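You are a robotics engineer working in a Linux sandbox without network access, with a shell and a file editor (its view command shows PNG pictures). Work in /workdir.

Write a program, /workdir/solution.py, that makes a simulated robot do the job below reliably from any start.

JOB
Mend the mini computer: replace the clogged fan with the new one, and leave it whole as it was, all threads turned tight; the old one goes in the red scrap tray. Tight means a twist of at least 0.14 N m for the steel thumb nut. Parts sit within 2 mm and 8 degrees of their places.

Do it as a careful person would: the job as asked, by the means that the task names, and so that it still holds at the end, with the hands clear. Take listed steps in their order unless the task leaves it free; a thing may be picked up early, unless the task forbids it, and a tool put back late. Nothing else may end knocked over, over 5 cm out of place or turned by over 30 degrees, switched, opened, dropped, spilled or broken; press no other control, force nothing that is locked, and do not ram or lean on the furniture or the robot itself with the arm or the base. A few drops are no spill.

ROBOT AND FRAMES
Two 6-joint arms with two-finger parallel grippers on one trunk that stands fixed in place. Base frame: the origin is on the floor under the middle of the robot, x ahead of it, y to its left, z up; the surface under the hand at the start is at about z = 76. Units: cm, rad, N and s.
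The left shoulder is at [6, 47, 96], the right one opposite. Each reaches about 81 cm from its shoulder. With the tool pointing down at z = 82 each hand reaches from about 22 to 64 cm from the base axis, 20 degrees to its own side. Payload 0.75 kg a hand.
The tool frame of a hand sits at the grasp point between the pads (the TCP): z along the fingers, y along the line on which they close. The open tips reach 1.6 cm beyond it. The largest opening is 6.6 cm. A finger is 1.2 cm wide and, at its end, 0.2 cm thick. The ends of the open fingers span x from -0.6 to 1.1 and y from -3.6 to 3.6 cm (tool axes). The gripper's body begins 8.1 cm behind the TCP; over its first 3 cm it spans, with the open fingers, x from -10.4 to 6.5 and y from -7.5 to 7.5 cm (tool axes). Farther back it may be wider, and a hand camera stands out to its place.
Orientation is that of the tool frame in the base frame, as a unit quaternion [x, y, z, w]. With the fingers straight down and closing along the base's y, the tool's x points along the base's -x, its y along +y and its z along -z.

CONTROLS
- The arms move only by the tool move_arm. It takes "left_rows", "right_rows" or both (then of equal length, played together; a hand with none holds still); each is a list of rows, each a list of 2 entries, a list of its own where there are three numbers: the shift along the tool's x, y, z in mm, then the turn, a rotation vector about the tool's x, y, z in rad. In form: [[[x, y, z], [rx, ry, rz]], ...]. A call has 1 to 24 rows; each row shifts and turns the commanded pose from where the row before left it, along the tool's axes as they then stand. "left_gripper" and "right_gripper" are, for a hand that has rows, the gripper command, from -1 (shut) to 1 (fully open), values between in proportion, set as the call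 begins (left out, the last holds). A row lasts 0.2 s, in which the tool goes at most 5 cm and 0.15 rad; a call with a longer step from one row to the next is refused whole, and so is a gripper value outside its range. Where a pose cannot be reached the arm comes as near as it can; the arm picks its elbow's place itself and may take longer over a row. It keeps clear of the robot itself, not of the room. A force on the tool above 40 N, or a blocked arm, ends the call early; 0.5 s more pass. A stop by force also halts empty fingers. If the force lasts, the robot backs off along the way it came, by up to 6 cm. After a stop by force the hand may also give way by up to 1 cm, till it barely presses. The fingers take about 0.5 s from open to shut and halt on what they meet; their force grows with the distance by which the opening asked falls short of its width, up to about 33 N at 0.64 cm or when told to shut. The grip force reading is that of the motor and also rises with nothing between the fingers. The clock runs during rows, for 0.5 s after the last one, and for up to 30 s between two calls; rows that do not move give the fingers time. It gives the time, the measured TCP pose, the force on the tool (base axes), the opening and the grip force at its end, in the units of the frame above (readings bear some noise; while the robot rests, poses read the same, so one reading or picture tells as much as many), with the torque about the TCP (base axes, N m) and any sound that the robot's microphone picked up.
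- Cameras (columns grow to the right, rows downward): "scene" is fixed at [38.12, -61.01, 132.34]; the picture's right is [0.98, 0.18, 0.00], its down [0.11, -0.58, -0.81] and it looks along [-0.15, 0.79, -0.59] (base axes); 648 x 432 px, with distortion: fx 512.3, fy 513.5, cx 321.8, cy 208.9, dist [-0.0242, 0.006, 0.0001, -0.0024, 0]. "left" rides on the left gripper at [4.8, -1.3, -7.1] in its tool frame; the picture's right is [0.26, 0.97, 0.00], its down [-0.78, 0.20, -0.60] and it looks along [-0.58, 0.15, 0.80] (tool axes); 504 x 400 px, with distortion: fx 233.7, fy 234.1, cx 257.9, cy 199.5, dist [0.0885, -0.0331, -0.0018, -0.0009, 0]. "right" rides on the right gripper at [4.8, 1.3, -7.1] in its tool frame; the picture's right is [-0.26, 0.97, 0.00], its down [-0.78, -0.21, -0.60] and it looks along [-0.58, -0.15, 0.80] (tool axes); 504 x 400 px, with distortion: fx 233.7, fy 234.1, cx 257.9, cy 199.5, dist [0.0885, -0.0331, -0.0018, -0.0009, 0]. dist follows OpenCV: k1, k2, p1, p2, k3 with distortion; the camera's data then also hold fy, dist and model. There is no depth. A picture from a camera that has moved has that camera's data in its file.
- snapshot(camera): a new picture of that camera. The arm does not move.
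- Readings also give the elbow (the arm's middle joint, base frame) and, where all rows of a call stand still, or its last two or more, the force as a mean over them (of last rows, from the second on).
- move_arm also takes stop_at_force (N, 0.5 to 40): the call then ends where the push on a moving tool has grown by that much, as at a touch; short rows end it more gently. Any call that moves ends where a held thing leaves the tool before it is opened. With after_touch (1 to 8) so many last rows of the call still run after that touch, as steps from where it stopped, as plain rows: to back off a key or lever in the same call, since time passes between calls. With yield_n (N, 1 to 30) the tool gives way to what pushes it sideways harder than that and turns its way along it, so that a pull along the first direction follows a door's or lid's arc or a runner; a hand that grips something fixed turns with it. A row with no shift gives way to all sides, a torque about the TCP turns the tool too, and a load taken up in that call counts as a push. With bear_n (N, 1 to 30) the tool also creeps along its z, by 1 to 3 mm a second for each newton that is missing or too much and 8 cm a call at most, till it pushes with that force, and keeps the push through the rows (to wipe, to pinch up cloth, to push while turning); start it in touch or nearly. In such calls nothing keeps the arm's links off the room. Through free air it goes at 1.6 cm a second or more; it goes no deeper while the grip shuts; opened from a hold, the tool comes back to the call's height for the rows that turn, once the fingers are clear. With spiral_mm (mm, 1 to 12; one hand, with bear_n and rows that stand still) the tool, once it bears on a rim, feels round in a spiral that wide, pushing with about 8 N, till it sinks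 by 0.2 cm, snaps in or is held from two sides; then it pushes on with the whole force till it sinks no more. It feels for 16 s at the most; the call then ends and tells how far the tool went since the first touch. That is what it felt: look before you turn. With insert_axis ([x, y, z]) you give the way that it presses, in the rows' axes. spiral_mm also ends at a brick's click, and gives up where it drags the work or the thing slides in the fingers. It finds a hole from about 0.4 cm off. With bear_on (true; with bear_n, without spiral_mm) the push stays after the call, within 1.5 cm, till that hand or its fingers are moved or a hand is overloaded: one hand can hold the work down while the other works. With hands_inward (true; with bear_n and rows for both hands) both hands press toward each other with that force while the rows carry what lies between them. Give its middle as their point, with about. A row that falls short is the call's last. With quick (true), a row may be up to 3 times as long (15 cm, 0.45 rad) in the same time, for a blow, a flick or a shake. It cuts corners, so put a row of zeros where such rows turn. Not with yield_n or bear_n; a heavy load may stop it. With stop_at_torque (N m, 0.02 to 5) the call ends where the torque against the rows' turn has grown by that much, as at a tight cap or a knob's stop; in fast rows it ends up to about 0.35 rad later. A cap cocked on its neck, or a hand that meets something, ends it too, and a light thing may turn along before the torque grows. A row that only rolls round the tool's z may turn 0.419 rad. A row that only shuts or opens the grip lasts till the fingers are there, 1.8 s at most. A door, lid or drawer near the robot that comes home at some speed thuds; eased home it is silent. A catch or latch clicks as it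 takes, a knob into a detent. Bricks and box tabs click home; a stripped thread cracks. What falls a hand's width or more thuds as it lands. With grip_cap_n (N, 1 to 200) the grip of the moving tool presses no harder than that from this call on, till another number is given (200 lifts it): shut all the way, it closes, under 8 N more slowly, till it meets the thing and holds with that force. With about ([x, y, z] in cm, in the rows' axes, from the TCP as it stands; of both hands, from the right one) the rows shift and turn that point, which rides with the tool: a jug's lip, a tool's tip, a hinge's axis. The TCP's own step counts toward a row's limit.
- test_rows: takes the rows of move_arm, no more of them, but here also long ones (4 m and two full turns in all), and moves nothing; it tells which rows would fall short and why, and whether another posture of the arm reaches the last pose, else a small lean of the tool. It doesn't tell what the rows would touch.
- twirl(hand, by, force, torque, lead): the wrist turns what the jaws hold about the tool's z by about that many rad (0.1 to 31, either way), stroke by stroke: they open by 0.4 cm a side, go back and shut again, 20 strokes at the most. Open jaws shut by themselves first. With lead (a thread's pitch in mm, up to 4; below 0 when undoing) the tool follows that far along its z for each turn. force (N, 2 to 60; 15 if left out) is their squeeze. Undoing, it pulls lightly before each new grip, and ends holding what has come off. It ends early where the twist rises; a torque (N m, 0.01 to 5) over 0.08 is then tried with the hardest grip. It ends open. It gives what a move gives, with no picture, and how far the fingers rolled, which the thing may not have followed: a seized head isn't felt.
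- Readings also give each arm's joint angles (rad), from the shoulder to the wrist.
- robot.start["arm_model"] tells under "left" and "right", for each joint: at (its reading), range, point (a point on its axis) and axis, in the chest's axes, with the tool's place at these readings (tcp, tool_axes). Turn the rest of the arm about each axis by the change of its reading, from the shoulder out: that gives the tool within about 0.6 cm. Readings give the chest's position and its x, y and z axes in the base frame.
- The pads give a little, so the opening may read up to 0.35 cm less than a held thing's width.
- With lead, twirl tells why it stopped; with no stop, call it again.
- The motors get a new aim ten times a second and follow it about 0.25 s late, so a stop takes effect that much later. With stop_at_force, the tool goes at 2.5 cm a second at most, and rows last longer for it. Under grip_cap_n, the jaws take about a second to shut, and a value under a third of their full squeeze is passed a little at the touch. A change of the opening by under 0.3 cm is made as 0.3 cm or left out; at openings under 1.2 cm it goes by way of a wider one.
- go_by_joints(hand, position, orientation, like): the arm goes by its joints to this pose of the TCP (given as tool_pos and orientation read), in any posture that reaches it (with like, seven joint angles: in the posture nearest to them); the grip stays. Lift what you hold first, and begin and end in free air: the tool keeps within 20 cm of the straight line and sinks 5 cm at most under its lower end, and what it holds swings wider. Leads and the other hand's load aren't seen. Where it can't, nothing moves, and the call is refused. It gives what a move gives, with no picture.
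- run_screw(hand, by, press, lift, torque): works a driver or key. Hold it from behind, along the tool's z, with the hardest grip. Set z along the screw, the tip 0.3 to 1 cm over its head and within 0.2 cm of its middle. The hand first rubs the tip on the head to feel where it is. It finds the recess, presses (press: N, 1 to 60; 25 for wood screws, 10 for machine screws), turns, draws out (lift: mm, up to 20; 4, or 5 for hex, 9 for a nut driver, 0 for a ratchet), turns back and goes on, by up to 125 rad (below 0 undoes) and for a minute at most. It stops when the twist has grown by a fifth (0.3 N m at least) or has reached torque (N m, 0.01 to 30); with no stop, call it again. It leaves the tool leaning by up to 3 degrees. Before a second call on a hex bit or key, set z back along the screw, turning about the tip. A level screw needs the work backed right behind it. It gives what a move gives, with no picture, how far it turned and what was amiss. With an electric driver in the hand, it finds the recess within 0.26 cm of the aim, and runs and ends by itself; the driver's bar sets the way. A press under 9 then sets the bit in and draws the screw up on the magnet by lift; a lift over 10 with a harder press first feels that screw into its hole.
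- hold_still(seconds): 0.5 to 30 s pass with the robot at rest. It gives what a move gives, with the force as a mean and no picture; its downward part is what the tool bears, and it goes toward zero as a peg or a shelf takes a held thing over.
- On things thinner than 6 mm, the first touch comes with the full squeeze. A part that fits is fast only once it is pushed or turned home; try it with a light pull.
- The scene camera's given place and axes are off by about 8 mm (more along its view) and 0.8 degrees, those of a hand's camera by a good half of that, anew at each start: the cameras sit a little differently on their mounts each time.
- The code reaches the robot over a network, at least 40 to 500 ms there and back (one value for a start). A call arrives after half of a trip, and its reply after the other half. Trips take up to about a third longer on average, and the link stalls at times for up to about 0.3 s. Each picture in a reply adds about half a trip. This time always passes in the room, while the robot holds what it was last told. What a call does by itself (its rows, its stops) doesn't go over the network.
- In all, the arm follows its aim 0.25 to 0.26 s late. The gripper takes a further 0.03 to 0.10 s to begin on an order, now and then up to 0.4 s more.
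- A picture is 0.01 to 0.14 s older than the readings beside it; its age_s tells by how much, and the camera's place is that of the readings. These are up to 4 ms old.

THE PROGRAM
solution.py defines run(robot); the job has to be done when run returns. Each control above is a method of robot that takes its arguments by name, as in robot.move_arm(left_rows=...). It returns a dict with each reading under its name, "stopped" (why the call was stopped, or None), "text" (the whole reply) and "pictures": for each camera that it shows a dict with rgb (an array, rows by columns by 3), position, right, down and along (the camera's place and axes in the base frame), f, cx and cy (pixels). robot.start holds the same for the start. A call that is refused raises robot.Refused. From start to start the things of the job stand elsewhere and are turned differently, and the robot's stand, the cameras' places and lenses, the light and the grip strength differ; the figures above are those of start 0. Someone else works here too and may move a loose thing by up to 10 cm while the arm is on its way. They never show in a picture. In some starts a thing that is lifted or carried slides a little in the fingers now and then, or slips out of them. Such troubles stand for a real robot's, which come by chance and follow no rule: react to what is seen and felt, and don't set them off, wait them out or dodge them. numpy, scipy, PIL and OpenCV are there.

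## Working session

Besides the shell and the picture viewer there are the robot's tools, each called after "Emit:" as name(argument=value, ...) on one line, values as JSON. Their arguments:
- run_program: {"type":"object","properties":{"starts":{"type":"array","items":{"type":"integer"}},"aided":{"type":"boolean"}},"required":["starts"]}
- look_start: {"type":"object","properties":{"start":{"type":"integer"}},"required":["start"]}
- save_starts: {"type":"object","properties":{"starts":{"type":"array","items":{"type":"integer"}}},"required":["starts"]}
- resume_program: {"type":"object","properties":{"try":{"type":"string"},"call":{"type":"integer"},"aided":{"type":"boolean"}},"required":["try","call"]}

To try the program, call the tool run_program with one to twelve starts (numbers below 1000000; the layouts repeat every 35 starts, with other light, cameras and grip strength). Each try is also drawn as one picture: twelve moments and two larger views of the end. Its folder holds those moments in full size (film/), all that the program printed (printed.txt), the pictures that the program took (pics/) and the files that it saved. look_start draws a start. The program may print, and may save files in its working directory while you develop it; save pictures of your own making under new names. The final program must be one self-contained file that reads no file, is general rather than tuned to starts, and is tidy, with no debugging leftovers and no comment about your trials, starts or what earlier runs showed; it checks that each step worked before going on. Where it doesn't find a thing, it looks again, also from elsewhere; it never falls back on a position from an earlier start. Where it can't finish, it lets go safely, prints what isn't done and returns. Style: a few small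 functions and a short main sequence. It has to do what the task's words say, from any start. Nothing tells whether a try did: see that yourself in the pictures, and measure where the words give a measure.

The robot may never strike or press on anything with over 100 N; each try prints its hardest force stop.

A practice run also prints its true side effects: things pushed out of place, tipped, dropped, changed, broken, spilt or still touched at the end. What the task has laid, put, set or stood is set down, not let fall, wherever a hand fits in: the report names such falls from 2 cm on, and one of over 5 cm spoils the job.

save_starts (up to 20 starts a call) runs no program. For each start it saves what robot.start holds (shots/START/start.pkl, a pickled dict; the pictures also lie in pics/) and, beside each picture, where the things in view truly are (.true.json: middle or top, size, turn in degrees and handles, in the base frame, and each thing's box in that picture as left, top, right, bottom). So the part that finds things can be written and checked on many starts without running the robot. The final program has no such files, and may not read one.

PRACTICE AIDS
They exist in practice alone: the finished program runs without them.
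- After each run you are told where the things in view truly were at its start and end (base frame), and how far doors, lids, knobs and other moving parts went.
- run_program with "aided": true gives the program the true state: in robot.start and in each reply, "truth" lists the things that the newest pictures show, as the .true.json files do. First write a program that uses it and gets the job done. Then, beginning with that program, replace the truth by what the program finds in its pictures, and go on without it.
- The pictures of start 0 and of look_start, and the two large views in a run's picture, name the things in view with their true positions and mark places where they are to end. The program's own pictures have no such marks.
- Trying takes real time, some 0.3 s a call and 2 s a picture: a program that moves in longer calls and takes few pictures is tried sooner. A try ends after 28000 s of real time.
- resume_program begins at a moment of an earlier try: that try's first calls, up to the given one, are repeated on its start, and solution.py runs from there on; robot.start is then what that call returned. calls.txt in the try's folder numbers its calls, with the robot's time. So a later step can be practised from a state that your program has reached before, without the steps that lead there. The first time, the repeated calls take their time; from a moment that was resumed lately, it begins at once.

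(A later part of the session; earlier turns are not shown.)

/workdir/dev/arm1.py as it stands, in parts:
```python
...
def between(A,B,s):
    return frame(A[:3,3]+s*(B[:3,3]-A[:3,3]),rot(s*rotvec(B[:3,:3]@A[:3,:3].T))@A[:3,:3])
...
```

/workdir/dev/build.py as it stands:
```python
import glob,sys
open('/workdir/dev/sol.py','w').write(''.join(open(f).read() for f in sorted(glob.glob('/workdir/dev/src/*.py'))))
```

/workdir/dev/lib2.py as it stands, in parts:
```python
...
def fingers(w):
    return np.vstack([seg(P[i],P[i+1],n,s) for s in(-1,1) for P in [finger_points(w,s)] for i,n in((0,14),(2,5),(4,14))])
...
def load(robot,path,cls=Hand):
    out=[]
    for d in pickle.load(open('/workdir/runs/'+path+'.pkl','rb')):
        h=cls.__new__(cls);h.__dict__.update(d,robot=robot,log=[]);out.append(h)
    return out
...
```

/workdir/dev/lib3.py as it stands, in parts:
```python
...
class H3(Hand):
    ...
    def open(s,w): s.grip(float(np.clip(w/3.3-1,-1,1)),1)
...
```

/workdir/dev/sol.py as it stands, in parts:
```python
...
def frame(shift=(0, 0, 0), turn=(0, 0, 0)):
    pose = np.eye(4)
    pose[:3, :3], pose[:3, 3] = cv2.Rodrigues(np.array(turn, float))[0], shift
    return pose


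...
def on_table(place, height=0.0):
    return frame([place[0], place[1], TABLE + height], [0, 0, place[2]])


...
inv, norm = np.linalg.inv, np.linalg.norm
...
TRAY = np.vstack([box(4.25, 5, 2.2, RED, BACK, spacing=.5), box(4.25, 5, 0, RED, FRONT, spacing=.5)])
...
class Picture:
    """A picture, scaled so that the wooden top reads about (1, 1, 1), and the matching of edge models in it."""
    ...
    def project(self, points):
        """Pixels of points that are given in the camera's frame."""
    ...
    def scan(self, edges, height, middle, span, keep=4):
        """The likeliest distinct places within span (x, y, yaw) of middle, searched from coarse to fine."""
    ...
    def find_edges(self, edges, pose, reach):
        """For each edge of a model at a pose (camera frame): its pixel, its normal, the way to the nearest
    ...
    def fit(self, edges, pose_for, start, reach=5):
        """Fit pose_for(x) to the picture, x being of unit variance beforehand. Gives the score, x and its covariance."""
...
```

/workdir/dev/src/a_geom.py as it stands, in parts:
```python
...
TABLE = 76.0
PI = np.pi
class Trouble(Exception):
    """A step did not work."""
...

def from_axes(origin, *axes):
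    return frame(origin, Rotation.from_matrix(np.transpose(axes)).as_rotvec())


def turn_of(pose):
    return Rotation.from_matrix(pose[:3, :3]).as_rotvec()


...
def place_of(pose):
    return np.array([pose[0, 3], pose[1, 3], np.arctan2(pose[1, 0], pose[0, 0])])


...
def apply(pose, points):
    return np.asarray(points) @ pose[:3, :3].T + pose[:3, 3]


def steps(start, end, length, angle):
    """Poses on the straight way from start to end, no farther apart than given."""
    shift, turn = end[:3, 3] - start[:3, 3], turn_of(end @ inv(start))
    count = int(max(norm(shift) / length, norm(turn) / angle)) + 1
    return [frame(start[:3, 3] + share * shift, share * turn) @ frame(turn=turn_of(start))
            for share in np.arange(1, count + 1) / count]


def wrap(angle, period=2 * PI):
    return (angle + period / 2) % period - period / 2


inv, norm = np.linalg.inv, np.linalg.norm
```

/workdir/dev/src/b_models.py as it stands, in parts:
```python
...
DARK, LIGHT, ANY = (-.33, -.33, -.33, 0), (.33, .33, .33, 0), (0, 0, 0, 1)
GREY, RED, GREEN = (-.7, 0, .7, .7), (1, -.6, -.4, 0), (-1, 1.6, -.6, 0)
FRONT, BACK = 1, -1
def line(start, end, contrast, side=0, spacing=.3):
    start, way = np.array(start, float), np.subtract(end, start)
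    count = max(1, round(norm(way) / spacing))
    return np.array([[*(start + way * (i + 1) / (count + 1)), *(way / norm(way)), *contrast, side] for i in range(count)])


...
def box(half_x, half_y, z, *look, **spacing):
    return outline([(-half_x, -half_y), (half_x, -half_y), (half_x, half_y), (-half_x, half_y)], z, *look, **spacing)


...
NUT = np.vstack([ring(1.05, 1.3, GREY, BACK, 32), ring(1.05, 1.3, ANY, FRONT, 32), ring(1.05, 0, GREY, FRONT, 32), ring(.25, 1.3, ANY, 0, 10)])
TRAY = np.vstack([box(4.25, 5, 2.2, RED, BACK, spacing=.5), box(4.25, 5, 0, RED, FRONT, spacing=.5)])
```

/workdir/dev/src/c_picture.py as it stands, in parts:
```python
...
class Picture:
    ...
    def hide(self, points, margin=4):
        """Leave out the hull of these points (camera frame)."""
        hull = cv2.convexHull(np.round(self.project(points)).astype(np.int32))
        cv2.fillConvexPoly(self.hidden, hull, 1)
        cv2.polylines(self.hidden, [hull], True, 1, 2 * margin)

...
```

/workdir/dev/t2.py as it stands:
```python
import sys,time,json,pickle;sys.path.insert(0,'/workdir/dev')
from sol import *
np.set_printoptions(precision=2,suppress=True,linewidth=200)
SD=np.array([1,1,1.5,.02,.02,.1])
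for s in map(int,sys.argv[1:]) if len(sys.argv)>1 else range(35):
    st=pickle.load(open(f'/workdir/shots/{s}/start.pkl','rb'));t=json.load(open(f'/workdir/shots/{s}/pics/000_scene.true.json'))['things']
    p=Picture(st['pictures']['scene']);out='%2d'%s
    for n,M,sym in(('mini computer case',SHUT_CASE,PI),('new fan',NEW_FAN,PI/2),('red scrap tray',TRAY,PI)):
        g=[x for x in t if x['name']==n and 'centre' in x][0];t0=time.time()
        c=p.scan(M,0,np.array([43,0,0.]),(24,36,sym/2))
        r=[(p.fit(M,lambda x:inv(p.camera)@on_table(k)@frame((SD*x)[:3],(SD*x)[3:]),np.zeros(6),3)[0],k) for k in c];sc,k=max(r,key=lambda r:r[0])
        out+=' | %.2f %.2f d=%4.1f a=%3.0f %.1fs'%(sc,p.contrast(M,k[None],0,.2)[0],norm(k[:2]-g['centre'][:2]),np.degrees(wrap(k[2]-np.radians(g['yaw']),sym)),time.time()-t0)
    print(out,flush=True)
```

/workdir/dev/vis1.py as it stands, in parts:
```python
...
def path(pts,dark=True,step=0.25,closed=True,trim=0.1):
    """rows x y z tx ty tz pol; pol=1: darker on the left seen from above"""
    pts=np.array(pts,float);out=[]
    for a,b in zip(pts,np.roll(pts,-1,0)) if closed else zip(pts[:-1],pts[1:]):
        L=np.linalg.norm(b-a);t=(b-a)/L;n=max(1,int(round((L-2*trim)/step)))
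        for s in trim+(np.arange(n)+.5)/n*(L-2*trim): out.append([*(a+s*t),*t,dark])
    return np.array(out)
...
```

```bash
cd /workdir/dev; (python t2.py $(seq 0 17) > /tmp/a.txt &  python t2.py $(seq 18 34) > /tmp/b.txt; wait); cat /tmp/a.txt /tmp/b.txt | sed 's/ [0-9.]*s//g'
```

```text
 0 | 0.59 0.35 d= 1.1 a= -3 | 0.88 0.83 d= 0.7 a=  2 | 0.45 0.48 d= 0.9 a=  1
 1 | 0.90 0.74 d= 0.3 a=  0 | 0.97 0.85 d= 0.3 a= -2 | 0.54 0.53 d= 0.4 a=  4
 2 | 0.84 0.59 d= 1.7 a=  4 | 0.88 0.79 d= 1.5 a=  1 | 0.70 0.49 d= 1.6 a=  5
 3 | 0.88 0.53 d= 0.5 a= -2 | 0.80 0.86 d= 0.5 a= -0 | 0.47 0.41 d= 0.9 a= -1
 4 | 0.91 0.64 d= 1.8 a=  0 | 0.99 0.88 d= 1.2 a=  0 | 0.77 0.46 d= 2.2 a=  3
 5 | 0.80 0.72 d= 1.3 a= -1 | 0.92 0.80 d= 1.5 a= -2 | 0.72 0.54 d= 1.5 a= -1
 6 | 0.84 0.68 d= 2.9 a= -2 | 0.93 0.82 d= 2.9 a=  0 | 0.66 0.49 d= 2.7 a= -5
 7 | 0.89 0.66 d= 0.4 a=  0 | 0.96 0.84 d= 0.8 a=  2 | 0.66 0.65 d= 0.6 a=  1
 8 | 0.83 0.68 d= 0.7 a= -1 | 0.96 0.84 d= 0.7 a=  1 | 0.85 0.41 d= 1.0 a=  1
 9 | 0.87 0.44 d= 0.8 a=  4 | 0.97 0.83 d= 0.8 a= -1 | 0.71 0.45 d= 1.5 a= -3
10 | 0.86 0.71 d= 1.7 a=  0 | 0.94 0.80 d= 2.0 a= -0 | 0.80 0.62 d= 1.7 a= -1
11 | 0.84 0.62 d= 1.5 a=  0 | 0.96 0.83 d= 1.6 a= -1 | 0.85 0.50 d= 1.3 a= -3
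12 | 0.81 0.70 d= 1.3 a= -0 | 0.99 0.83 d= 1.7 a= -0 | 0.77 0.44 d= 2.2 a= -1
13 | 0.87 0.67 d= 0.9 a= -2 | 0.92 0.81 d= 0.7 a=  1 | 0.86 0.54 d= 0.7 a= -3
14 | 0.84 0.54 d= 1.2 a= -3 | 0.97 0.87 d= 1.0 a=  1 | 0.76 0.66 d= 1.8 a=  0
15 | 0.87 0.71 d= 0.2 a= -1 | 0.94 0.84 d= 0.2 a= -1 | 0.72 0.48 d= 1.1 a= -0
16 | 0.85 0.63 d= 0.8 a= -1 | 0.90 0.82 d= 0.5 a= -0 | 0.78 0.43 d= 0.4 a= -1
17 | 0.81 0.64 d= 0.8 a= -3 | 0.82 0.84 d= 0.5 a= -1 | 0.80 0.55 d= 1.1 a=  1
18 | 0.86 0.73 d= 1.2 a=  0 | 0.97 0.84 d= 1.3 a=  1 | 0.85 0.59 d= 1.7 a= -2
19 | 0.92 0.64 d= 1.0 a= -5 | 0.86 0.83 d= 1.1 a= -1 | 0.45 0.42 d= 0.9 a=  3
20 | 0.84 0.68 d= 0.9 a=  1 | 0.98 0.84 d= 1.0 a=  1 | 0.71 0.50 d= 1.5 a=  1
21 | 0.84 0.47 d= 0.9 a= -4 | 0.90 0.83 d= 0.7 a= -1 | 0.54 0.46 d= 0.8 a= -5
22 | 0.84 0.66 d= 2.2 a=  4 | 0.97 0.85 d= 2.1 a= -0 | 0.87 0.55 d= 2.6 a=  5
23 | 0.80 0.61 d= 1.7 a=  1 | 0.83 0.82 d= 1.8 a=  1 | 0.47 0.53 d= 1.6 a= -0
24 | 0.87 0.65 d= 1.8 a= -0 | 0.92 0.78 d= 1.9 a= -0 | 0.57 0.49 d= 2.0 a=  4
25 | 0.84 0.63 d= 0.6 a= -4 | 0.88 0.85 d= 0.4 a= -1 | 0.69 0.53 d= 0.9 a= -1
26 | 0.87 0.65 d= 2.4 a=  4 | 0.95 0.79 d= 2.4 a= -0 | 0.82 0.46 d= 2.9 a=  6
27 | 0.83 0.60 d= 1.4 a=  4 | 0.95 0.84 d= 1.3 a=  0 | 0.79 0.44 d= 1.9 a= -2
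28 | 0.87 0.65 d= 0.9 a= -5 | 0.88 0.83 d= 1.2 a= -1 | 0.50 0.42 d= 1.7 a= 89
29 | 0.84 0.64 d= 0.7 a= -3 | 0.95 0.86 d= 0.7 a= -1 | 0.70 0.65 d= 0.8 a= -0
30 | 0.90 0.73 d= 0.5 a=  0 | 0.94 0.80 d= 0.4 a=  0 | 0.73 0.62 d= 0.5 a= -1
31 | 0.86 0.58 d= 0.3 a=  5 | 0.89 0.78 d= 0.1 a= -1 | 0.82 0.47 d= 0.6 a=  4
32 | 0.84 0.56 d= 1.0 a= -3 | 0.94 0.84 d= 1.3 a= -1 | 0.79 0.46 d= 1.2 a=  2
33 | 0.85 0.64 d= 0.6 a= -3 | 0.73 0.80 d= 1.0 a=  2 | 0.61 0.49 d= 0.7 a= -1
34 | 0.76 0.47 d= 0.4 a= -1 | 0.79 0.84 d= 0.6 a=  1 | 0.46 0.50 d= 0.6 a= -4
```

```bash
cd /workdir/dev; cat > dbg.py <<'E'
import sys,time,json,pickle,os;sys.path.insert(0,'/workdir/dev')
from sol import *
np.set_printoptions(precision=2,suppress=True,linewidth=200)
def draw(p,M=None,T=None,sc=2,gam=.8,crop=None,text=''):
    im=cv2.resize((255*(p.shot['rgb'][...,::-1]/255)**gam).astype(np.uint8),None,fx=sc,fy=sc,interpolation=cv2.INTER_CUBIC)
    if M is not None:
        px,n,way,w,seen=p.find_edges(M,T,1.5)
        for u,a,b,c in zip(px,way,w,seen):
            if c: cv2.circle(im,tuple(np.round((u+.5)*sc-.5).astype(int).tolist()),1,(0,255,0) if b>.4 and abs(a)<.8 else (255,0,255),-1)
        if crop:
            c=np.round(p.project(T[:3,3])*sc).astype(int);k=int(crop*sc);im=cv2.copyMakeBorder(im,k,k,k,k,0);c=np.clip(c,0,np.array(im.shape[1::-1])-2*k);im=im[c[1]:c[1]+2*k,c[0]:c[0]+2*k].copy()
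    cv2.putText(im,text,(4,16),0,.55,(0,255,255),2)
    return im
def sheet(ims,cols):
    ims=list(ims)
    while len(ims)%cols: ims.append(0*ims[0])
    cv2.imwrite('/workdir/dev/o.png',np.vstack([np.hstack(ims[i:i+cols]) for i in range(0,len(ims),cols)]))
def start(s): return pickle.load(open(f'/workdir/shots/{s}/start.pkl','rb'))
def true(s,cam,n):
    t=[x for x in json.load(open(f'/workdir/shots/{s}/pics/000_{cam}.true.json'))['things'] if x['name']==n and 'centre' in x]
    return t and t[0]
SD=np.array([1,1,1.5,.06,.06,.1])
def fit6(p,M,T0,reach=5,SD=SD):
    f=lambda x:T0@frame((SD*x)[:3],(SD*x)[3:]);sc,x,_=p.fit(M,f,np.zeros(6),reach);return sc,f(x)
E
cat > t3.py <<'E'
from dbg import *
ims=[]
for s in range(35):
    g=true(s,'right','red scrap tray')
    if not g: continue
    b=g['box']
    if min(b[:2])<5 or b[2]>499 or b[3]>260: continue
    p=Picture(start(s)['pictures']['right'])
    c=p.scan(TRAY,0,np.r_[g['centre'][:2],np.radians(g['yaw'])],(4,4,.3))
    sc,T=max((fit6(p,TRAY,inv(p.camera)@on_table(k)) for k in c),key=lambda r:r[0])
    ims.append(draw(p,TRAY,T,2.5,crop=85,text='%d %.2f'%(s,sc)))
sheet(ims[:8],4)
E
python t3.py
```

```text
(no output)
```

View /workdir/dev/o.png

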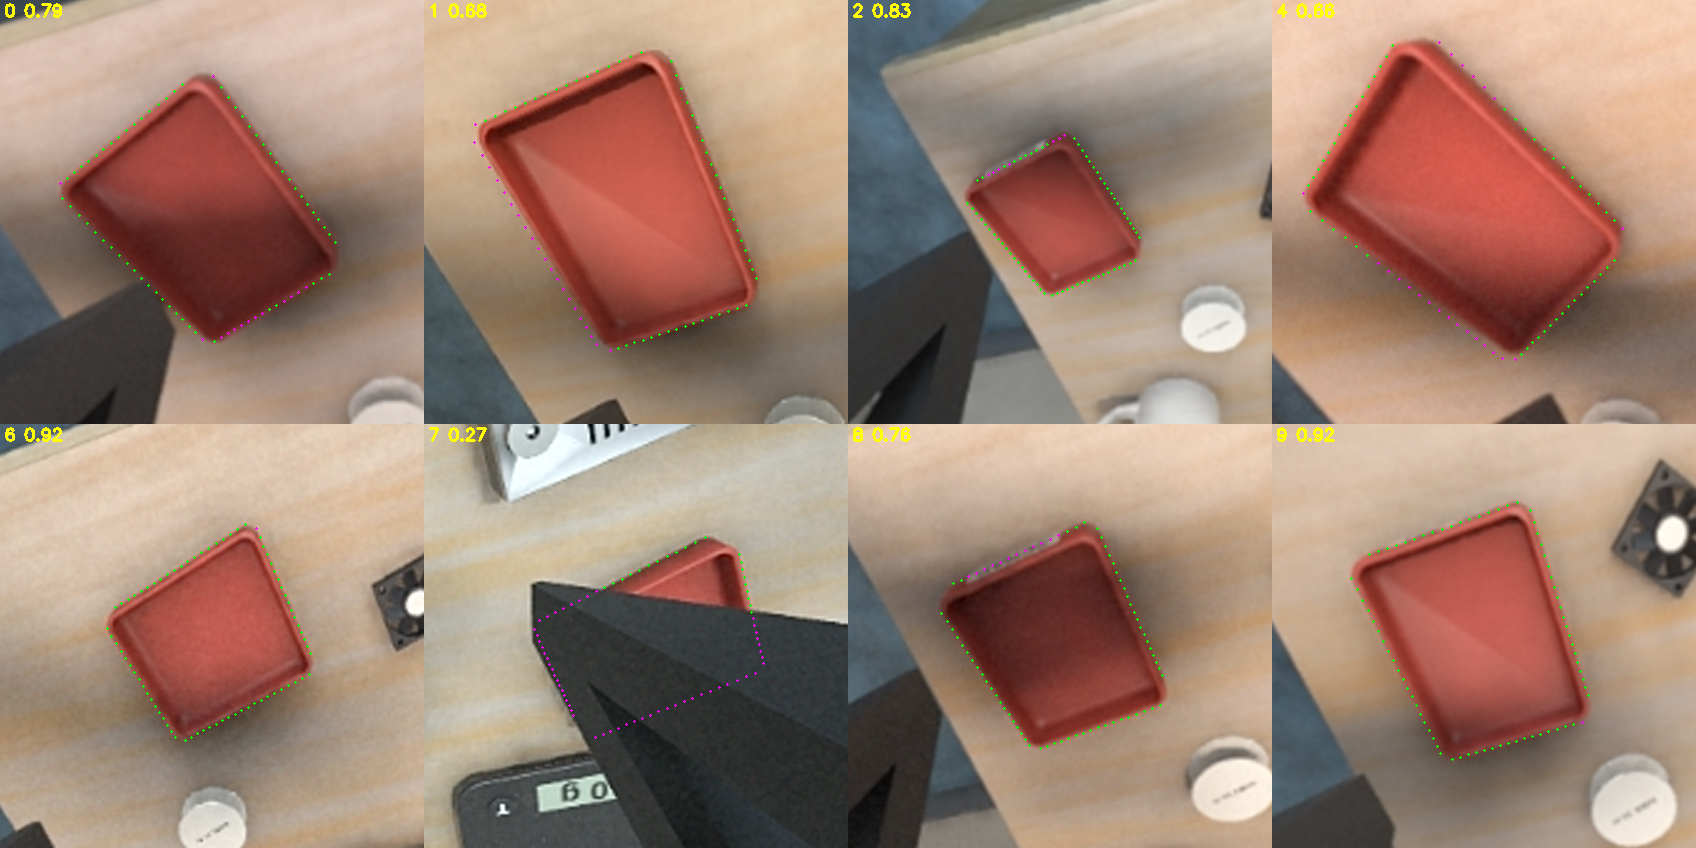

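```bash
cd /workdir/dev/src; python - <<'E'
s=open('a_geom.py').read()
a=s.index('def steps(');b=s.index('def wrap(')
s=s[:a]+'''def between(start, end, share):
    turn = frame(turn=share * turn_of(end @ inv(start))) @ frame(turn=turn_of(start))
    return frame(start[:3, 3] + share * (end[:3, 3] - start[:3, 3])) @ turn


def gap(start, end):
    """Distance and angle between two poses."""
    return np.array([norm(end[:3, 3] - start[:3, 3]), norm(turn_of(inv(start) @ end))])


'''+s[b:]
s=s.replace('''def from_axes(origin, *axes):
    return frame(origin, Rotation.from_matrix(np.transpose(axes)).as_rotvec())
''','''def from_axes(origin, *axes):
    return frame(origin, Rotation.from_matrix(np.transpose(axes)).as_rotvec())
''')
open('a_geom.py','w').write(s)
s=open('b_models.py').read()
s=s.replace("box(4.25, 5, 0, RED, FRONT","box(4.1, 4.85, 0, RED, FRONT")
s+='''def finger_outline(opening, sign, length=3.2, corner=.15):
    """Corners of a finger as its hand's camera sees it, in the tool frame."""
    front, back = np.array([.874, .218, 1.6]), np.array([-.106, 0, 1.6])
    front_way, back_way = np.array([.201, .43, -1]), np.array([-.362, .1, -1])
    corners = np.array([front + length * front_way, front + corner * front_way, [.77, 0, 1.6], [0, 0, 1.6],
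                        back + corner * back_way, back + length * back_way])
    return (corners + [0, opening / 2, 0]) * [1, sign, 1]


def finger_edges(opening):
    return np.vstack([line(corners[i], corners[i + 1], DARK if sign > 0 else LIGHT, spacing=.2)
                      for sign in (-1, 1) for corners in [finger_outline(opening, sign)] for i in (0, 2, 4)])


def grasp(tip_height, yaw, tilt=0.0, along=.38):
    """The tool's pose in a thing's frame, with the fingertips round its middle."""
    return frame([0, 0, tip_height + .5 * abs(np.sin(tilt))], [0, 0, yaw]) @ frame(turn=[0, PI + tilt, 0]) @ frame([-along, 0, -1.6])


class Thing:
    def __init__(self, name, edges, size, period, tip_height=.35, tilts=(0,)):
        self.name, self.edges, self.size, self.period = name, edges, np.array(size), period
        self.place, self.height = None, 0.0
        self.grasps = [grasp(tip_height, yaw, tilt) for tilt in tilts for yaw in np.arange(0, 6.2, period or PI / 4)]

    @property
    def pose(self):
        return on_table(self.place, self.height)

    def corners(self):
        return np.array(list(itertools.product((-.5, .5), (-.5, .5), (0, 1)))) * self.size

    def distance(self, points):
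        """From points to the thing's box."""
        local = apply(inv(self.pose), points) - [0, 0, self.size[2] / 2]
        return norm(np.maximum(np.abs(local) - self.size / 2, 0), axis=-1)


'''
open('b_models.py','w').write(s)
E
cat > d_arm.py <<'E'
# ---------------------------------------------------------------- arms

JOINTS = [0, 1, 3, 4, 5, 6]
ENCODER_STEP = 2 * PI / 4096
STIFFNESS = np.array([100, 230, 250, 60, 60, 14.])
BIAS_DOUBT = np.array([.02, .03, .03, .06, .06, .06])
STILL = [[0, 0, 0], [0, 0, 0]]


class Arm:
    """Motion of a soft arm. True angles are readings plus a bias; each joint rests within a band of slack round its aim."""

    def __init__(self, robot, side):
        model, chest = robot.start["arm_model"][side], np.array(robot.start["chest position"])
        self.robot, self.side, self.sign = robot, side, 1 if side == "left" else -1
        self.zero, self.limits, self.axes, self.pivots = (np.array(model[key])[JOINTS] for key in ("at", "range", "axis", "point"))
        self.axes, self.pivots = self.axes / norm(self.axes, axis=1)[:, None], self.pivots + chest
        self.tool, self.shoulder = from_axes(model["tcp"] + chest, *model["tool_axes"]), self.pivots[0, :2]
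        self.spin = -np.sign(self.axes[5] @ self.tool[:3, 2])
        self.bias, self.heard = np.zeros(6), ""
        self.slack = np.array([[0, 3], [-5, 16], [2, 7], [0, 3], [-3, 4], [0, 4]]) / 1000
        self.slack_doubt = np.array([np.diag(pair) ** 2 for pair in [(3, 1), (10, 4), (5, 2), (3, 1), (4, 1.5), (2, 1)]]) / 1e6
        self.note(robot.start)
        self.aim, self.wanted = self.angles.copy(), self.angles.copy()

    def note(self, reply):
        self.heard += str(reply.get("heard", ""))
        if self.side + "_joint angles" in reply:
            self.angles = np.round(np.array(reply[self.side + "_joint angles"])[JOINTS] / ENCODER_STEP) * ENCODER_STEP
            self.opening = reply[self.side + "_grip_width"]
            self.twist = np.dot(reply[self.side + "_wrist_torque"], self.forward(self.angles)[:3, 2])
        return reply

    def chain(self, angles):
        """The tool's pose and the Jacobian."""
        pose, axes, pivots = np.eye(4), [], []
        for axis, pivot, angle in zip(self.axes, self.pivots, angles - self.zero):
            axes.append(pose[:3, :3] @ axis)
            pivots.append(apply(pose, pivot))
            turn = frame(pivot, axis * angle)
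            turn[:3, 3] -= turn[:3, :3] @ pivot
            pose = pose @ turn
        pose = pose @ self.tool
        return pose, np.vstack([np.cross(axes, pose[:3, 3] - pivots).T, np.transpose(axes)])

    def forward(self, angles):
        return self.chain(angles)[0]

    @property
    def pose(self):
        return self.forward(self.angles + self.bias)

    def solve(self, goal, seed=None, bend=.25, roll=3.0):
        """Angles that give a pose, with the elbow and the wrist well bent; None if there are none."""
        if norm(apply(goal, [0, 0, -20]) - self.pivots[1]) > 60.6 * np.cos(bend / 2):
            return None
        angles = self.zero.copy() if seed is None else seed.copy()
        for _ in range(50):
            pose, jacobian = self.chain(angles)
            change = np.linalg.solve(jacobian, np.r_[goal[:3, 3] - pose[:3, 3], turn_of(goal @ inv(pose))])
            angles += change * min(1, .4 / (np.abs(change).max() + 1e-12))
            if np.abs(change).max() < 1e-5:
                angles[5] = wrap(angles[5] - self.bias[5]) + self.bias[5]
                read = angles - self.bias
                inside = np.all((read > self.limits[:, 0] + .04) & (read < self.limits[:, 1] - .04))
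                return angles if inside and min(read[2], read[4]) > .8 * bend and abs(read[5]) < roll else None
        return None

    def reaches(self, *poses):
        """Whether the arm has these poses with room to spare."""
        return all(self.solve(pose, bend=.5, roll=2.75) is not None for pose in poses)

    def route(self, goal, step=2.5):
        """Joint readings along the straight way to a pose."""
        start = self.angles + self.bias
        end = self.solve(goal, start)
        if end is None:
            raise Trouble("a pose is out of reach")
        first, last = self.forward(start), self.forward(np.r_[end[:5], start[5]])
        count = int(max(*gap(first, last) / [step, .12], abs(end[5] - start[5]) / .13)) + 1
        angles, route = start, []
        for share in np.arange(1, count + 1) / count:
            angles = self.solve(between(first, last, share) @ frame(turn=[0, 0, self.spin * share * (start[5] - end[5])]), angles, .1)
            if angles is None:
                raise Trouble("the way is out of reach")
            route.append(angles - self.bias)
        return route

    def rows(self, aims):
        poses, rows = [self.forward(aim) for aim in [self.aim, *aims]], []
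        for start, end in zip(poses, poses[1:]):
            count = int(max(gap(start, end) / [4.5, .14])) + 1
            parts = [between(start, end, i / count) for i in range(count + 1)]
            rows += [[(10 * step[:3, 3]).tolist(), turn_of(step).tolist()] for step in (inv(a) @ b for a, b in zip(parts, parts[1:]))]
        return rows

    def send(self, rows, aim, **options):
        """Play rows that end at this aim. Tells whether a stop on torque came; any other stop is trouble."""
        self.aim = aim.copy()
        for first in range(0, len(rows), 24):
            reply = self.note(self.robot.move_arm(**{self.side + "_rows": rows[first:first + 24]}, **options))
            if reply["stopped"]:
                self.aim, self.wanted = self.angles.copy(), self.angles.copy()
                self.slack_doubt[:, 0, 0] += .004 ** 2
                if "stop_at_torque" in options and "torque" in reply["stopped"]:
                    return True
                raise Trouble(reply["stopped"])
        return False

    def go(self, goal, step=2.5, touching=False):
        """Move straight, leading each joint by its slack, and learn the slack from where the joints come to rest."""
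        start, self.wanted = self.angles, self.angles.copy()
        lead, way, aims = self.aim - start, np.zeros(6), []
        for angles in self.route(goal, step):
            moving = np.abs(angles - self.wanted) > .0009
            way[moving], self.wanted[moving] = np.sign(angles - self.wanted)[moving], angles[moving]
            lead = np.where(way, self.slack[:, 0] + way * self.slack[:, 1], lead)
            aims.append(self.wanted + lead)
        aims += [aims[-1], aims[-1], self.wanted + self.slack[:, 0]]
        self.send(self.rows(aims), aims[-1])
        travel = np.abs(self.angles - start)[:5].max()
        self.slack_doubt += np.diag([.0003 + .01 * travel, .0001 + .003 * travel]) ** 2
        for joint in [] if touching else np.flatnonzero(way * (self.angles - start) > .002):
            edge, doubt = np.array([1, way[joint]]), self.slack_doubt[joint]
            gain = doubt @ edge / (edge @ doubt @ edge + .002 ** 2)
            self.slack[joint] += gain * (aims[-2][joint] - self.angles[joint] - edge @ self.slack[joint])
            self.slack[joint, 1] = max(self.slack[joint, 1], .002)
            self.slack_doubt[joint] -= np.outer(gain, edge @ doubt)

    def settle(self, goal, within=.15, step=2.5):
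        for _ in range(3):
            self.go(goal, step)
            if gap(self.pose, goal)[0] < within:
                return

    def press(self, force):
        """Bear down with about this force (N) at the pose last asked for."""
        aim = self.wanted + self.slack[:, 0] - self.chain(self.wanted)[1][2] * force / 100 / STIFFNESS
        self.send(self.rows([aim, aim]), aim)

    def relax(self):
        self.wanted = self.angles.copy()
        self.press(0)

    def roll(self, by, **options):
        """Turn the wrist alone; counterclockwise from above is positive."""
        count, change = int(abs(by) / .41) + 1, np.r_[np.zeros(5), self.spin * by]
        self.wanted = self.wanted + change
        return self.send([[[0, 0, 0], [0, 0, -by / count]]] * count + [STILL], self.aim + change, **options)

    def roll_to(self, angle):
        self.roll(angle - self.spin * self.wanted[5])

    def grip(self, opening):
        self.send([STILL], self.aim, **{self.side + "_gripper": float(np.clip(opening / 3.3 - 1, -1, 1))})

    def spheres(self, pose, opening):
        """Middles and radii of balls that cover the hand; the first four are the fingers."""
        balls = [(.4, s * (opening / 2 + out), z, r) for s in (-1, 1) for out, z, r in ((.4, -.3, .9), (1.1, -3.5, 1.7))]
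        balls += [(0, y, -10, 3) for y in (-5, 0, 5)] + [(0, 0, z, 3.5) for z in (-14, -19)]
        balls = np.array(balls + [(-8.2, 0, -10.2, 2.9), (5.3, -1.3 * self.sign, -8, 1.8)])
        return apply(pose, balls[:, :3]), balls[:, 3]


E
cat > e_hand.py <<'E'
class Hand(Arm):
    """An arm with its camera, and what it holds."""

    def __init__(self, robot, side):
        super().__init__(robot, side)
        s = self.sign
        self.mount = from_axes([4.8, -1.27 * s, -7.06], [.2562 * s, .9666, 0], [-.7758, .2055 * s, -.5966], [-.5767, .1532 * s, .8025])
        self.bias_doubt, self.looked_at = np.diag(BIAS_DOUBT ** 2), self.angles
        self.load, self.in_hand, self.calibrated = None, None, False

    def snapshot(self):
        picture = Picture(self.note(self.robot.snapshot(camera=self.side))["pictures"][self.side])
        picture.camera = self.pose @ self.mount
        return picture

    def calibrate(self):
        """Find how the camera sits on the hand, from the outline of the fingers."""
        mount, doubt = self.mount, np.diag([.25, .25, .45, .005, .005, .005])
        for opening, guesses, reach in ((6.6, (-2, 0, 2), 12), (2.2, (0,), 5)):
            self.grip(opening)
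            picture, edges = self.snapshot(), finger_edges(self.opening)
            score, x, left = max((picture.fit(edges, lambda x: inv(mount @ frame(*np.split(doubt @ x, 2))), [a, b, 0, 0, 0, 0], reach)
                                  for a in guesses for b in guesses), key=lambda fit: fit[0])
            if score < .7:
                return
            mount, doubt = mount @ frame(*np.split(doubt @ x, 2)), doubt @ np.linalg.cholesky(left)
        self.mount, self.calibrated = mount, True

    def view(self, hide_load=True):
        picture = self.snapshot()
        for sign in (-1, 1):
            corners = finger_outline(self.opening, sign, 6.5, 0)
            picture.hide(apply(inv(self.mount), np.vstack([corners, corners[[0, -1]] + [0, 2 * sign, 0]])))
        if self.load and hide_load:
            picture.hide(apply(inv(self.mount) @ self.in_hand, self.load.corners()))
        return picture

    def look(self, thing, span=1.3, picture=None):
        """Find a thing within span of its place. That corrects both its place and the joints' bias. Tells whether it was seen."""
        picture = picture or self.view()
        travel = (np.abs(self.angles - self.looked_at) * [1, 1, 1, 1, 1, .05]).max()
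        doubt = np.diag([0.] * 6 + [1, 1, .01 if thing.period else 1e-8])
        doubt[:6, :6] = self.bias_doubt + np.eye(6) * (.001 + .02 * travel) ** 2
        spread, fits = np.linalg.cholesky(doubt), []
        for place in picture.scan(thing.edges, thing.height, thing.place, (span, span, min(.12 * span, thing.period / 2))):
            def state(x, place=place):
                return np.split(np.r_[self.bias, place] + spread @ x, [6])

            def pose_for(x):
                bias, place = state(x)
                return inv(self.forward(self.angles + bias) @ self.mount) @ on_table(place, thing.height)

            score, x, left = picture.fit(thing.edges, pose_for, np.zeros(9))
            fits.append((score - .004 * x @ x, *state(x), left))
        score, bias, place, left = max(fits, key=lambda fit: fit[0])
        if score > .45:
            self.bias, thing.place, self.looked_at = bias, place, self.angles
            self.bias_doubt = (spread @ left @ spread.T)[:6, :6]
        return score > .45

    def check_load(self):
        """Measure how the held thing sits in the fingers. Gives its pose."""
        picture, pose, fits = self.view(hide_load=False), self.pose @ self.in_hand, []
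        if abs(self.opening - self.load.size[1] + .12) > .45:
            raise Trouble(f"the {self.load.name} is not in the hand")
        spread = np.array([.25, .05, .15, .01, .08, .015])
        guesses = picture.scan(self.load.edges, pose[2, 3] - TABLE, place_of(pose), (.7, .7, 0), 2)
        for place in [place_of(pose), *guesses]:
            middle = self.in_hand[:3, 3] + self.pose[:3, :3].T @ np.r_[place[:2] - pose[:2, 3], 0]

            def in_hand(x, middle=middle):
                return frame(middle + (spread * x)[:3], (spread * x)[3:]) @ frame(turn=turn_of(self.in_hand))

            score, x, _ = picture.fit(self.load.edges, lambda x: inv(self.mount) @ in_hand(x), np.zeros(6), 4)
            fits.append((score - .004 * x @ x - .3 * abs(in_hand(x)[1, 3]), in_hand(x)))
        score, best = max(fits, key=lambda fit: fit[0])
        if score > .35:
            self.in_hand = best
        return self.pose @ self.in_hand


E
cd ..; python build.py; cat > t4.py <<'E'
from dbg import *
class Rb:
    def __init__(s,st): s.start=st
    def snapshot(s,camera): return {'pictures':s.start['pictures']}
    def move_arm(s,**k): return {'stopped':None}
for s in range(35):
    out='%2d'%s
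    for side in('left','right'):
        h=Hand(Rb(start(s)),side);mount=h.mount;doubt=np.diag([.25, .25, .45, .005, .005, .005])
        p=h.snapshot();E=finger_edges(h.opening)
        r=sorted((p.fit(E,lambda x:inv(mount@frame(*np.split(doubt@x,2))),[a,b,0,0,0,0],12) for a in(-2,0,2) for b in(-2,0,2)),key=lambda r:-r[0])
        out+='  %.2f %s'%(r[0][0],(doubt@r[0][1])[:3])+' n=%d'%sum(x[0]>r[0][0]-.03 for x in r)
    print(out)
E
python t4.py
```

```text
 0  0.88 [-0.17  0.09 -0.67] n=2  0.87 [-0.07  0.    0.74] n=4
 1  0.91 [-0.01  0.25  0.11] n=4  0.84 [-0.32  0.2   0.8 ] n=2
 2  0.93 [ 0.01 -0.3  -0.21] n=3  0.86 [ 0.24 -0.27 -0.82] n=1
 3  0.92 [-0.33  0.14  0.49] n=3  0.92 [0.14 0.29 0.24] n=3
 4  0.66 [-0.04  0.1  -0.  ] n=2  0.95 [-0.08 -0.32 -0.08] n=3
 5  0.96 [ 0.05 -0.04  0.36] n=4  0.93 [ 0.08 -0.15 -0.54] n=2
 6  0.91 [-0.12 -0.15  0.06] n=3  0.91 [-0.11 -0.19  0.13] n=3
 7  0.50 [-0.19  0.74  0.23] n=2  0.92 [-0.19 -0.47  0.09] n=2
 8  0.93 [ 0.03 -0.04 -0.84] n=2  0.90 [-0.25  0.17 -0.33] n=2
 9  0.94 [-0.12 -0.07 -0.33] n=3  0.69 [-0.11  0.06  1.19] n=2
10  0.92 [-0.08 -0.41 -0.73] n=1  0.91 [-0.25 -0.4  -0.23] n=2
11  0.89 [-0.17 -0.23 -0.51] n=2  0.89 [0.45 0.05 0.1 ] n=3
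12  0.81 [ 0.22 -0.07  0.2 ] n=2  0.60 [-0.25  0.45  0.82] n=1
13  0.90 [ 0.56  0.08 -0.21] n=2  0.77 [0.06 0.04 0.32] n=4
14  0.88 [-0.09  0.27  0.47] n=1  0.85 [-0.26  0.13 -0.16] n=3
15  0.90 [-0.21  0.   -0.  ] n=3  0.88 [-0.02 -0.23  0.35] n=4
16  0.82 [-0.2   0.51  0.63] n=3  0.89 [-0.33 -0.35 -0.11] n=3
17  0.88 [-0.05  0.22  0.12] n=4  0.77 [ 0.13 -0.4   0.77] n=1
18  0.94 [ 0.19 -0.07  0.18] n=2  0.94 [ 0.   -0.23 -0.28] n=2
19  0.90 [-0.04 -0.15  0.95] n=4  0.94 [0.31 0.09 0.3 ] n=3
20  0.89 [-0.06 -0.16  0.55] n=2  0.88 [-0.3  -0.29  0.93] n=2
21  0.95 [ 0.39  0.15 -0.35] n=3  0.67 [-0.02  0.16 -0.51] n=2
22  0.83 [ 0.35 -0.33  0.47] n=3  0.90 [-0.15  0.29 -0.69] n=1
23  0.91 [-0.16  0.17 -0.36] n=2  0.91 [0.21 0.31 0.25] n=3
24  0.91 [-0.   -0.32  0.02] n=3  0.92 [ 0.01 -0.14  0.35] n=3
25  0.92 [-0.08  0.12  0.27] n=5  0.75 [-0.11  0.08  0.49] n=4
26  0.57 [ 0.79 -0.04  0.44] n=1  0.90 [-0.49  0.    0.01] n=1
27  0.96 [ 0.03 -0.36  0.07] n=4  0.96 [-0.13 -0.32 -0.37] n=3
28  0.88 [ 0.32 -0.14 -0.1 ] n=4  0.91 [-0.08 -0.31  0.3 ] n=4
29  0.94 [0.01 0.25 0.21] n=6  0.89 [-0.3  -0.21  0.2 ] n=3
30  0.93 [-0.14  0.34  1.15] n=1  0.91 [-0.14 -0.05  0.27] n=2
31  0.93 [-0.18  0.59 -0.14] n=2  0.88 [-0.46  0.47  0.43] n=2
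32  0.93 [-0.1   0.21 -0.11] n=4  0.93 [-0.1   0.13  1.01] n=3
33  0.91 [-0.   -0.37 -0.36] n=2  0.84 [-0.    0.38 -0.21] n=2
34  0.95 [ 0.06  0.36 -0.08] n=5  0.95 [-0.46  0.14 -0.29] n=1
```

```bash
cd /workdir/dev/src; sed -i 's/((6.6, (-2, 0, 2), 12)/((6.6, (-2.4, -.8, .8, 2.4), 12)/; s/if score < .7:/if score < .75:/' e_hand.py
cat > f_table.py <<'E'
class Top:
    """A map of where the table top is bare."""

    CELL, CORNER = .25, np.array([18, -48])

    def __init__(self):
        self.cells = np.dstack([*(np.indices((220, 384)) * self.CELL + self.CORNER[:, None, None]), np.full((220, 384), TABLE)])
        self.bare = np.zeros((220, 384), bool)

    def survey(self, picture, reach):
        """Enter what a picture shows within reach of its camera."""
        points = apply(inv(picture.camera), self.cells)
        pixels = picture.project(points)
        colour = picture.read(picture.image, pixels)
        level = colour.mean(2) + .01
        step = cv2.morphologyEx(np.log(level), cv2.MORPH_GRADIENT, np.ones((3, 3)))
        plain = (level > .3) & (np.abs(colour / level[..., None] - 1).max(2) < .2) & (step < .16)
        seen = (picture.read(picture.hidden, pixels) == 0) & (points[..., 2] > 1) & (norm(points, axis=2) < reach)
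        seen = cv2.erode(seen.astype(np.uint8), np.ones((3, 3))) > 0
        self.bare[seen] = plain[seen]

    def room(self, points, things, lifted):
        """How far points are from anything, counting these things in and the lifted one out."""
        bare = self.bare | (lifted.distance(self.cells + [0, 0, lifted.height]) < 1.2)
        for thing in things:
            bare &= thing.distance(self.cells + [0, 0, thing.height]) > .1
        room = cv2.distanceTransform(np.pad(bare[1:-1, 1:-1], 1).astype(np.uint8), cv2.DIST_L2, 5) * self.CELL
        return Picture.read(room, (points[..., 1::-1] - self.CORNER[::-1]) / self.CELL)


E
cd ..; python build.py; cat > t5.py <<'E'
from dbg import *
ims=[]
for s in range(35):
    top=Top();p=Picture(start(s)['pictures']['scene']);top.survey(p,200)
    px=p.project(apply(inv(p.camera),top.cells));im=p.read(p.shot['rgb'],px)[...,::-1].copy()
    room=cv2.distanceTransform(top.bare.astype(np.uint8),cv2.DIST_L2,5)*.25
    im[~top.bare]=im[~top.bare]*.4+np.array([120,0,120]);im[room>3]=im[room>3]*.6+np.array([0,90,0])
    im=np.ascontiguousarray(im[::-1,::-1]);cv2.putText(im,str(s),(4,16),0,.55,(0,255,255),2);ims.append(im)
sheet(ims,5)
E
python t5.py
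```

```text
(no output)
```

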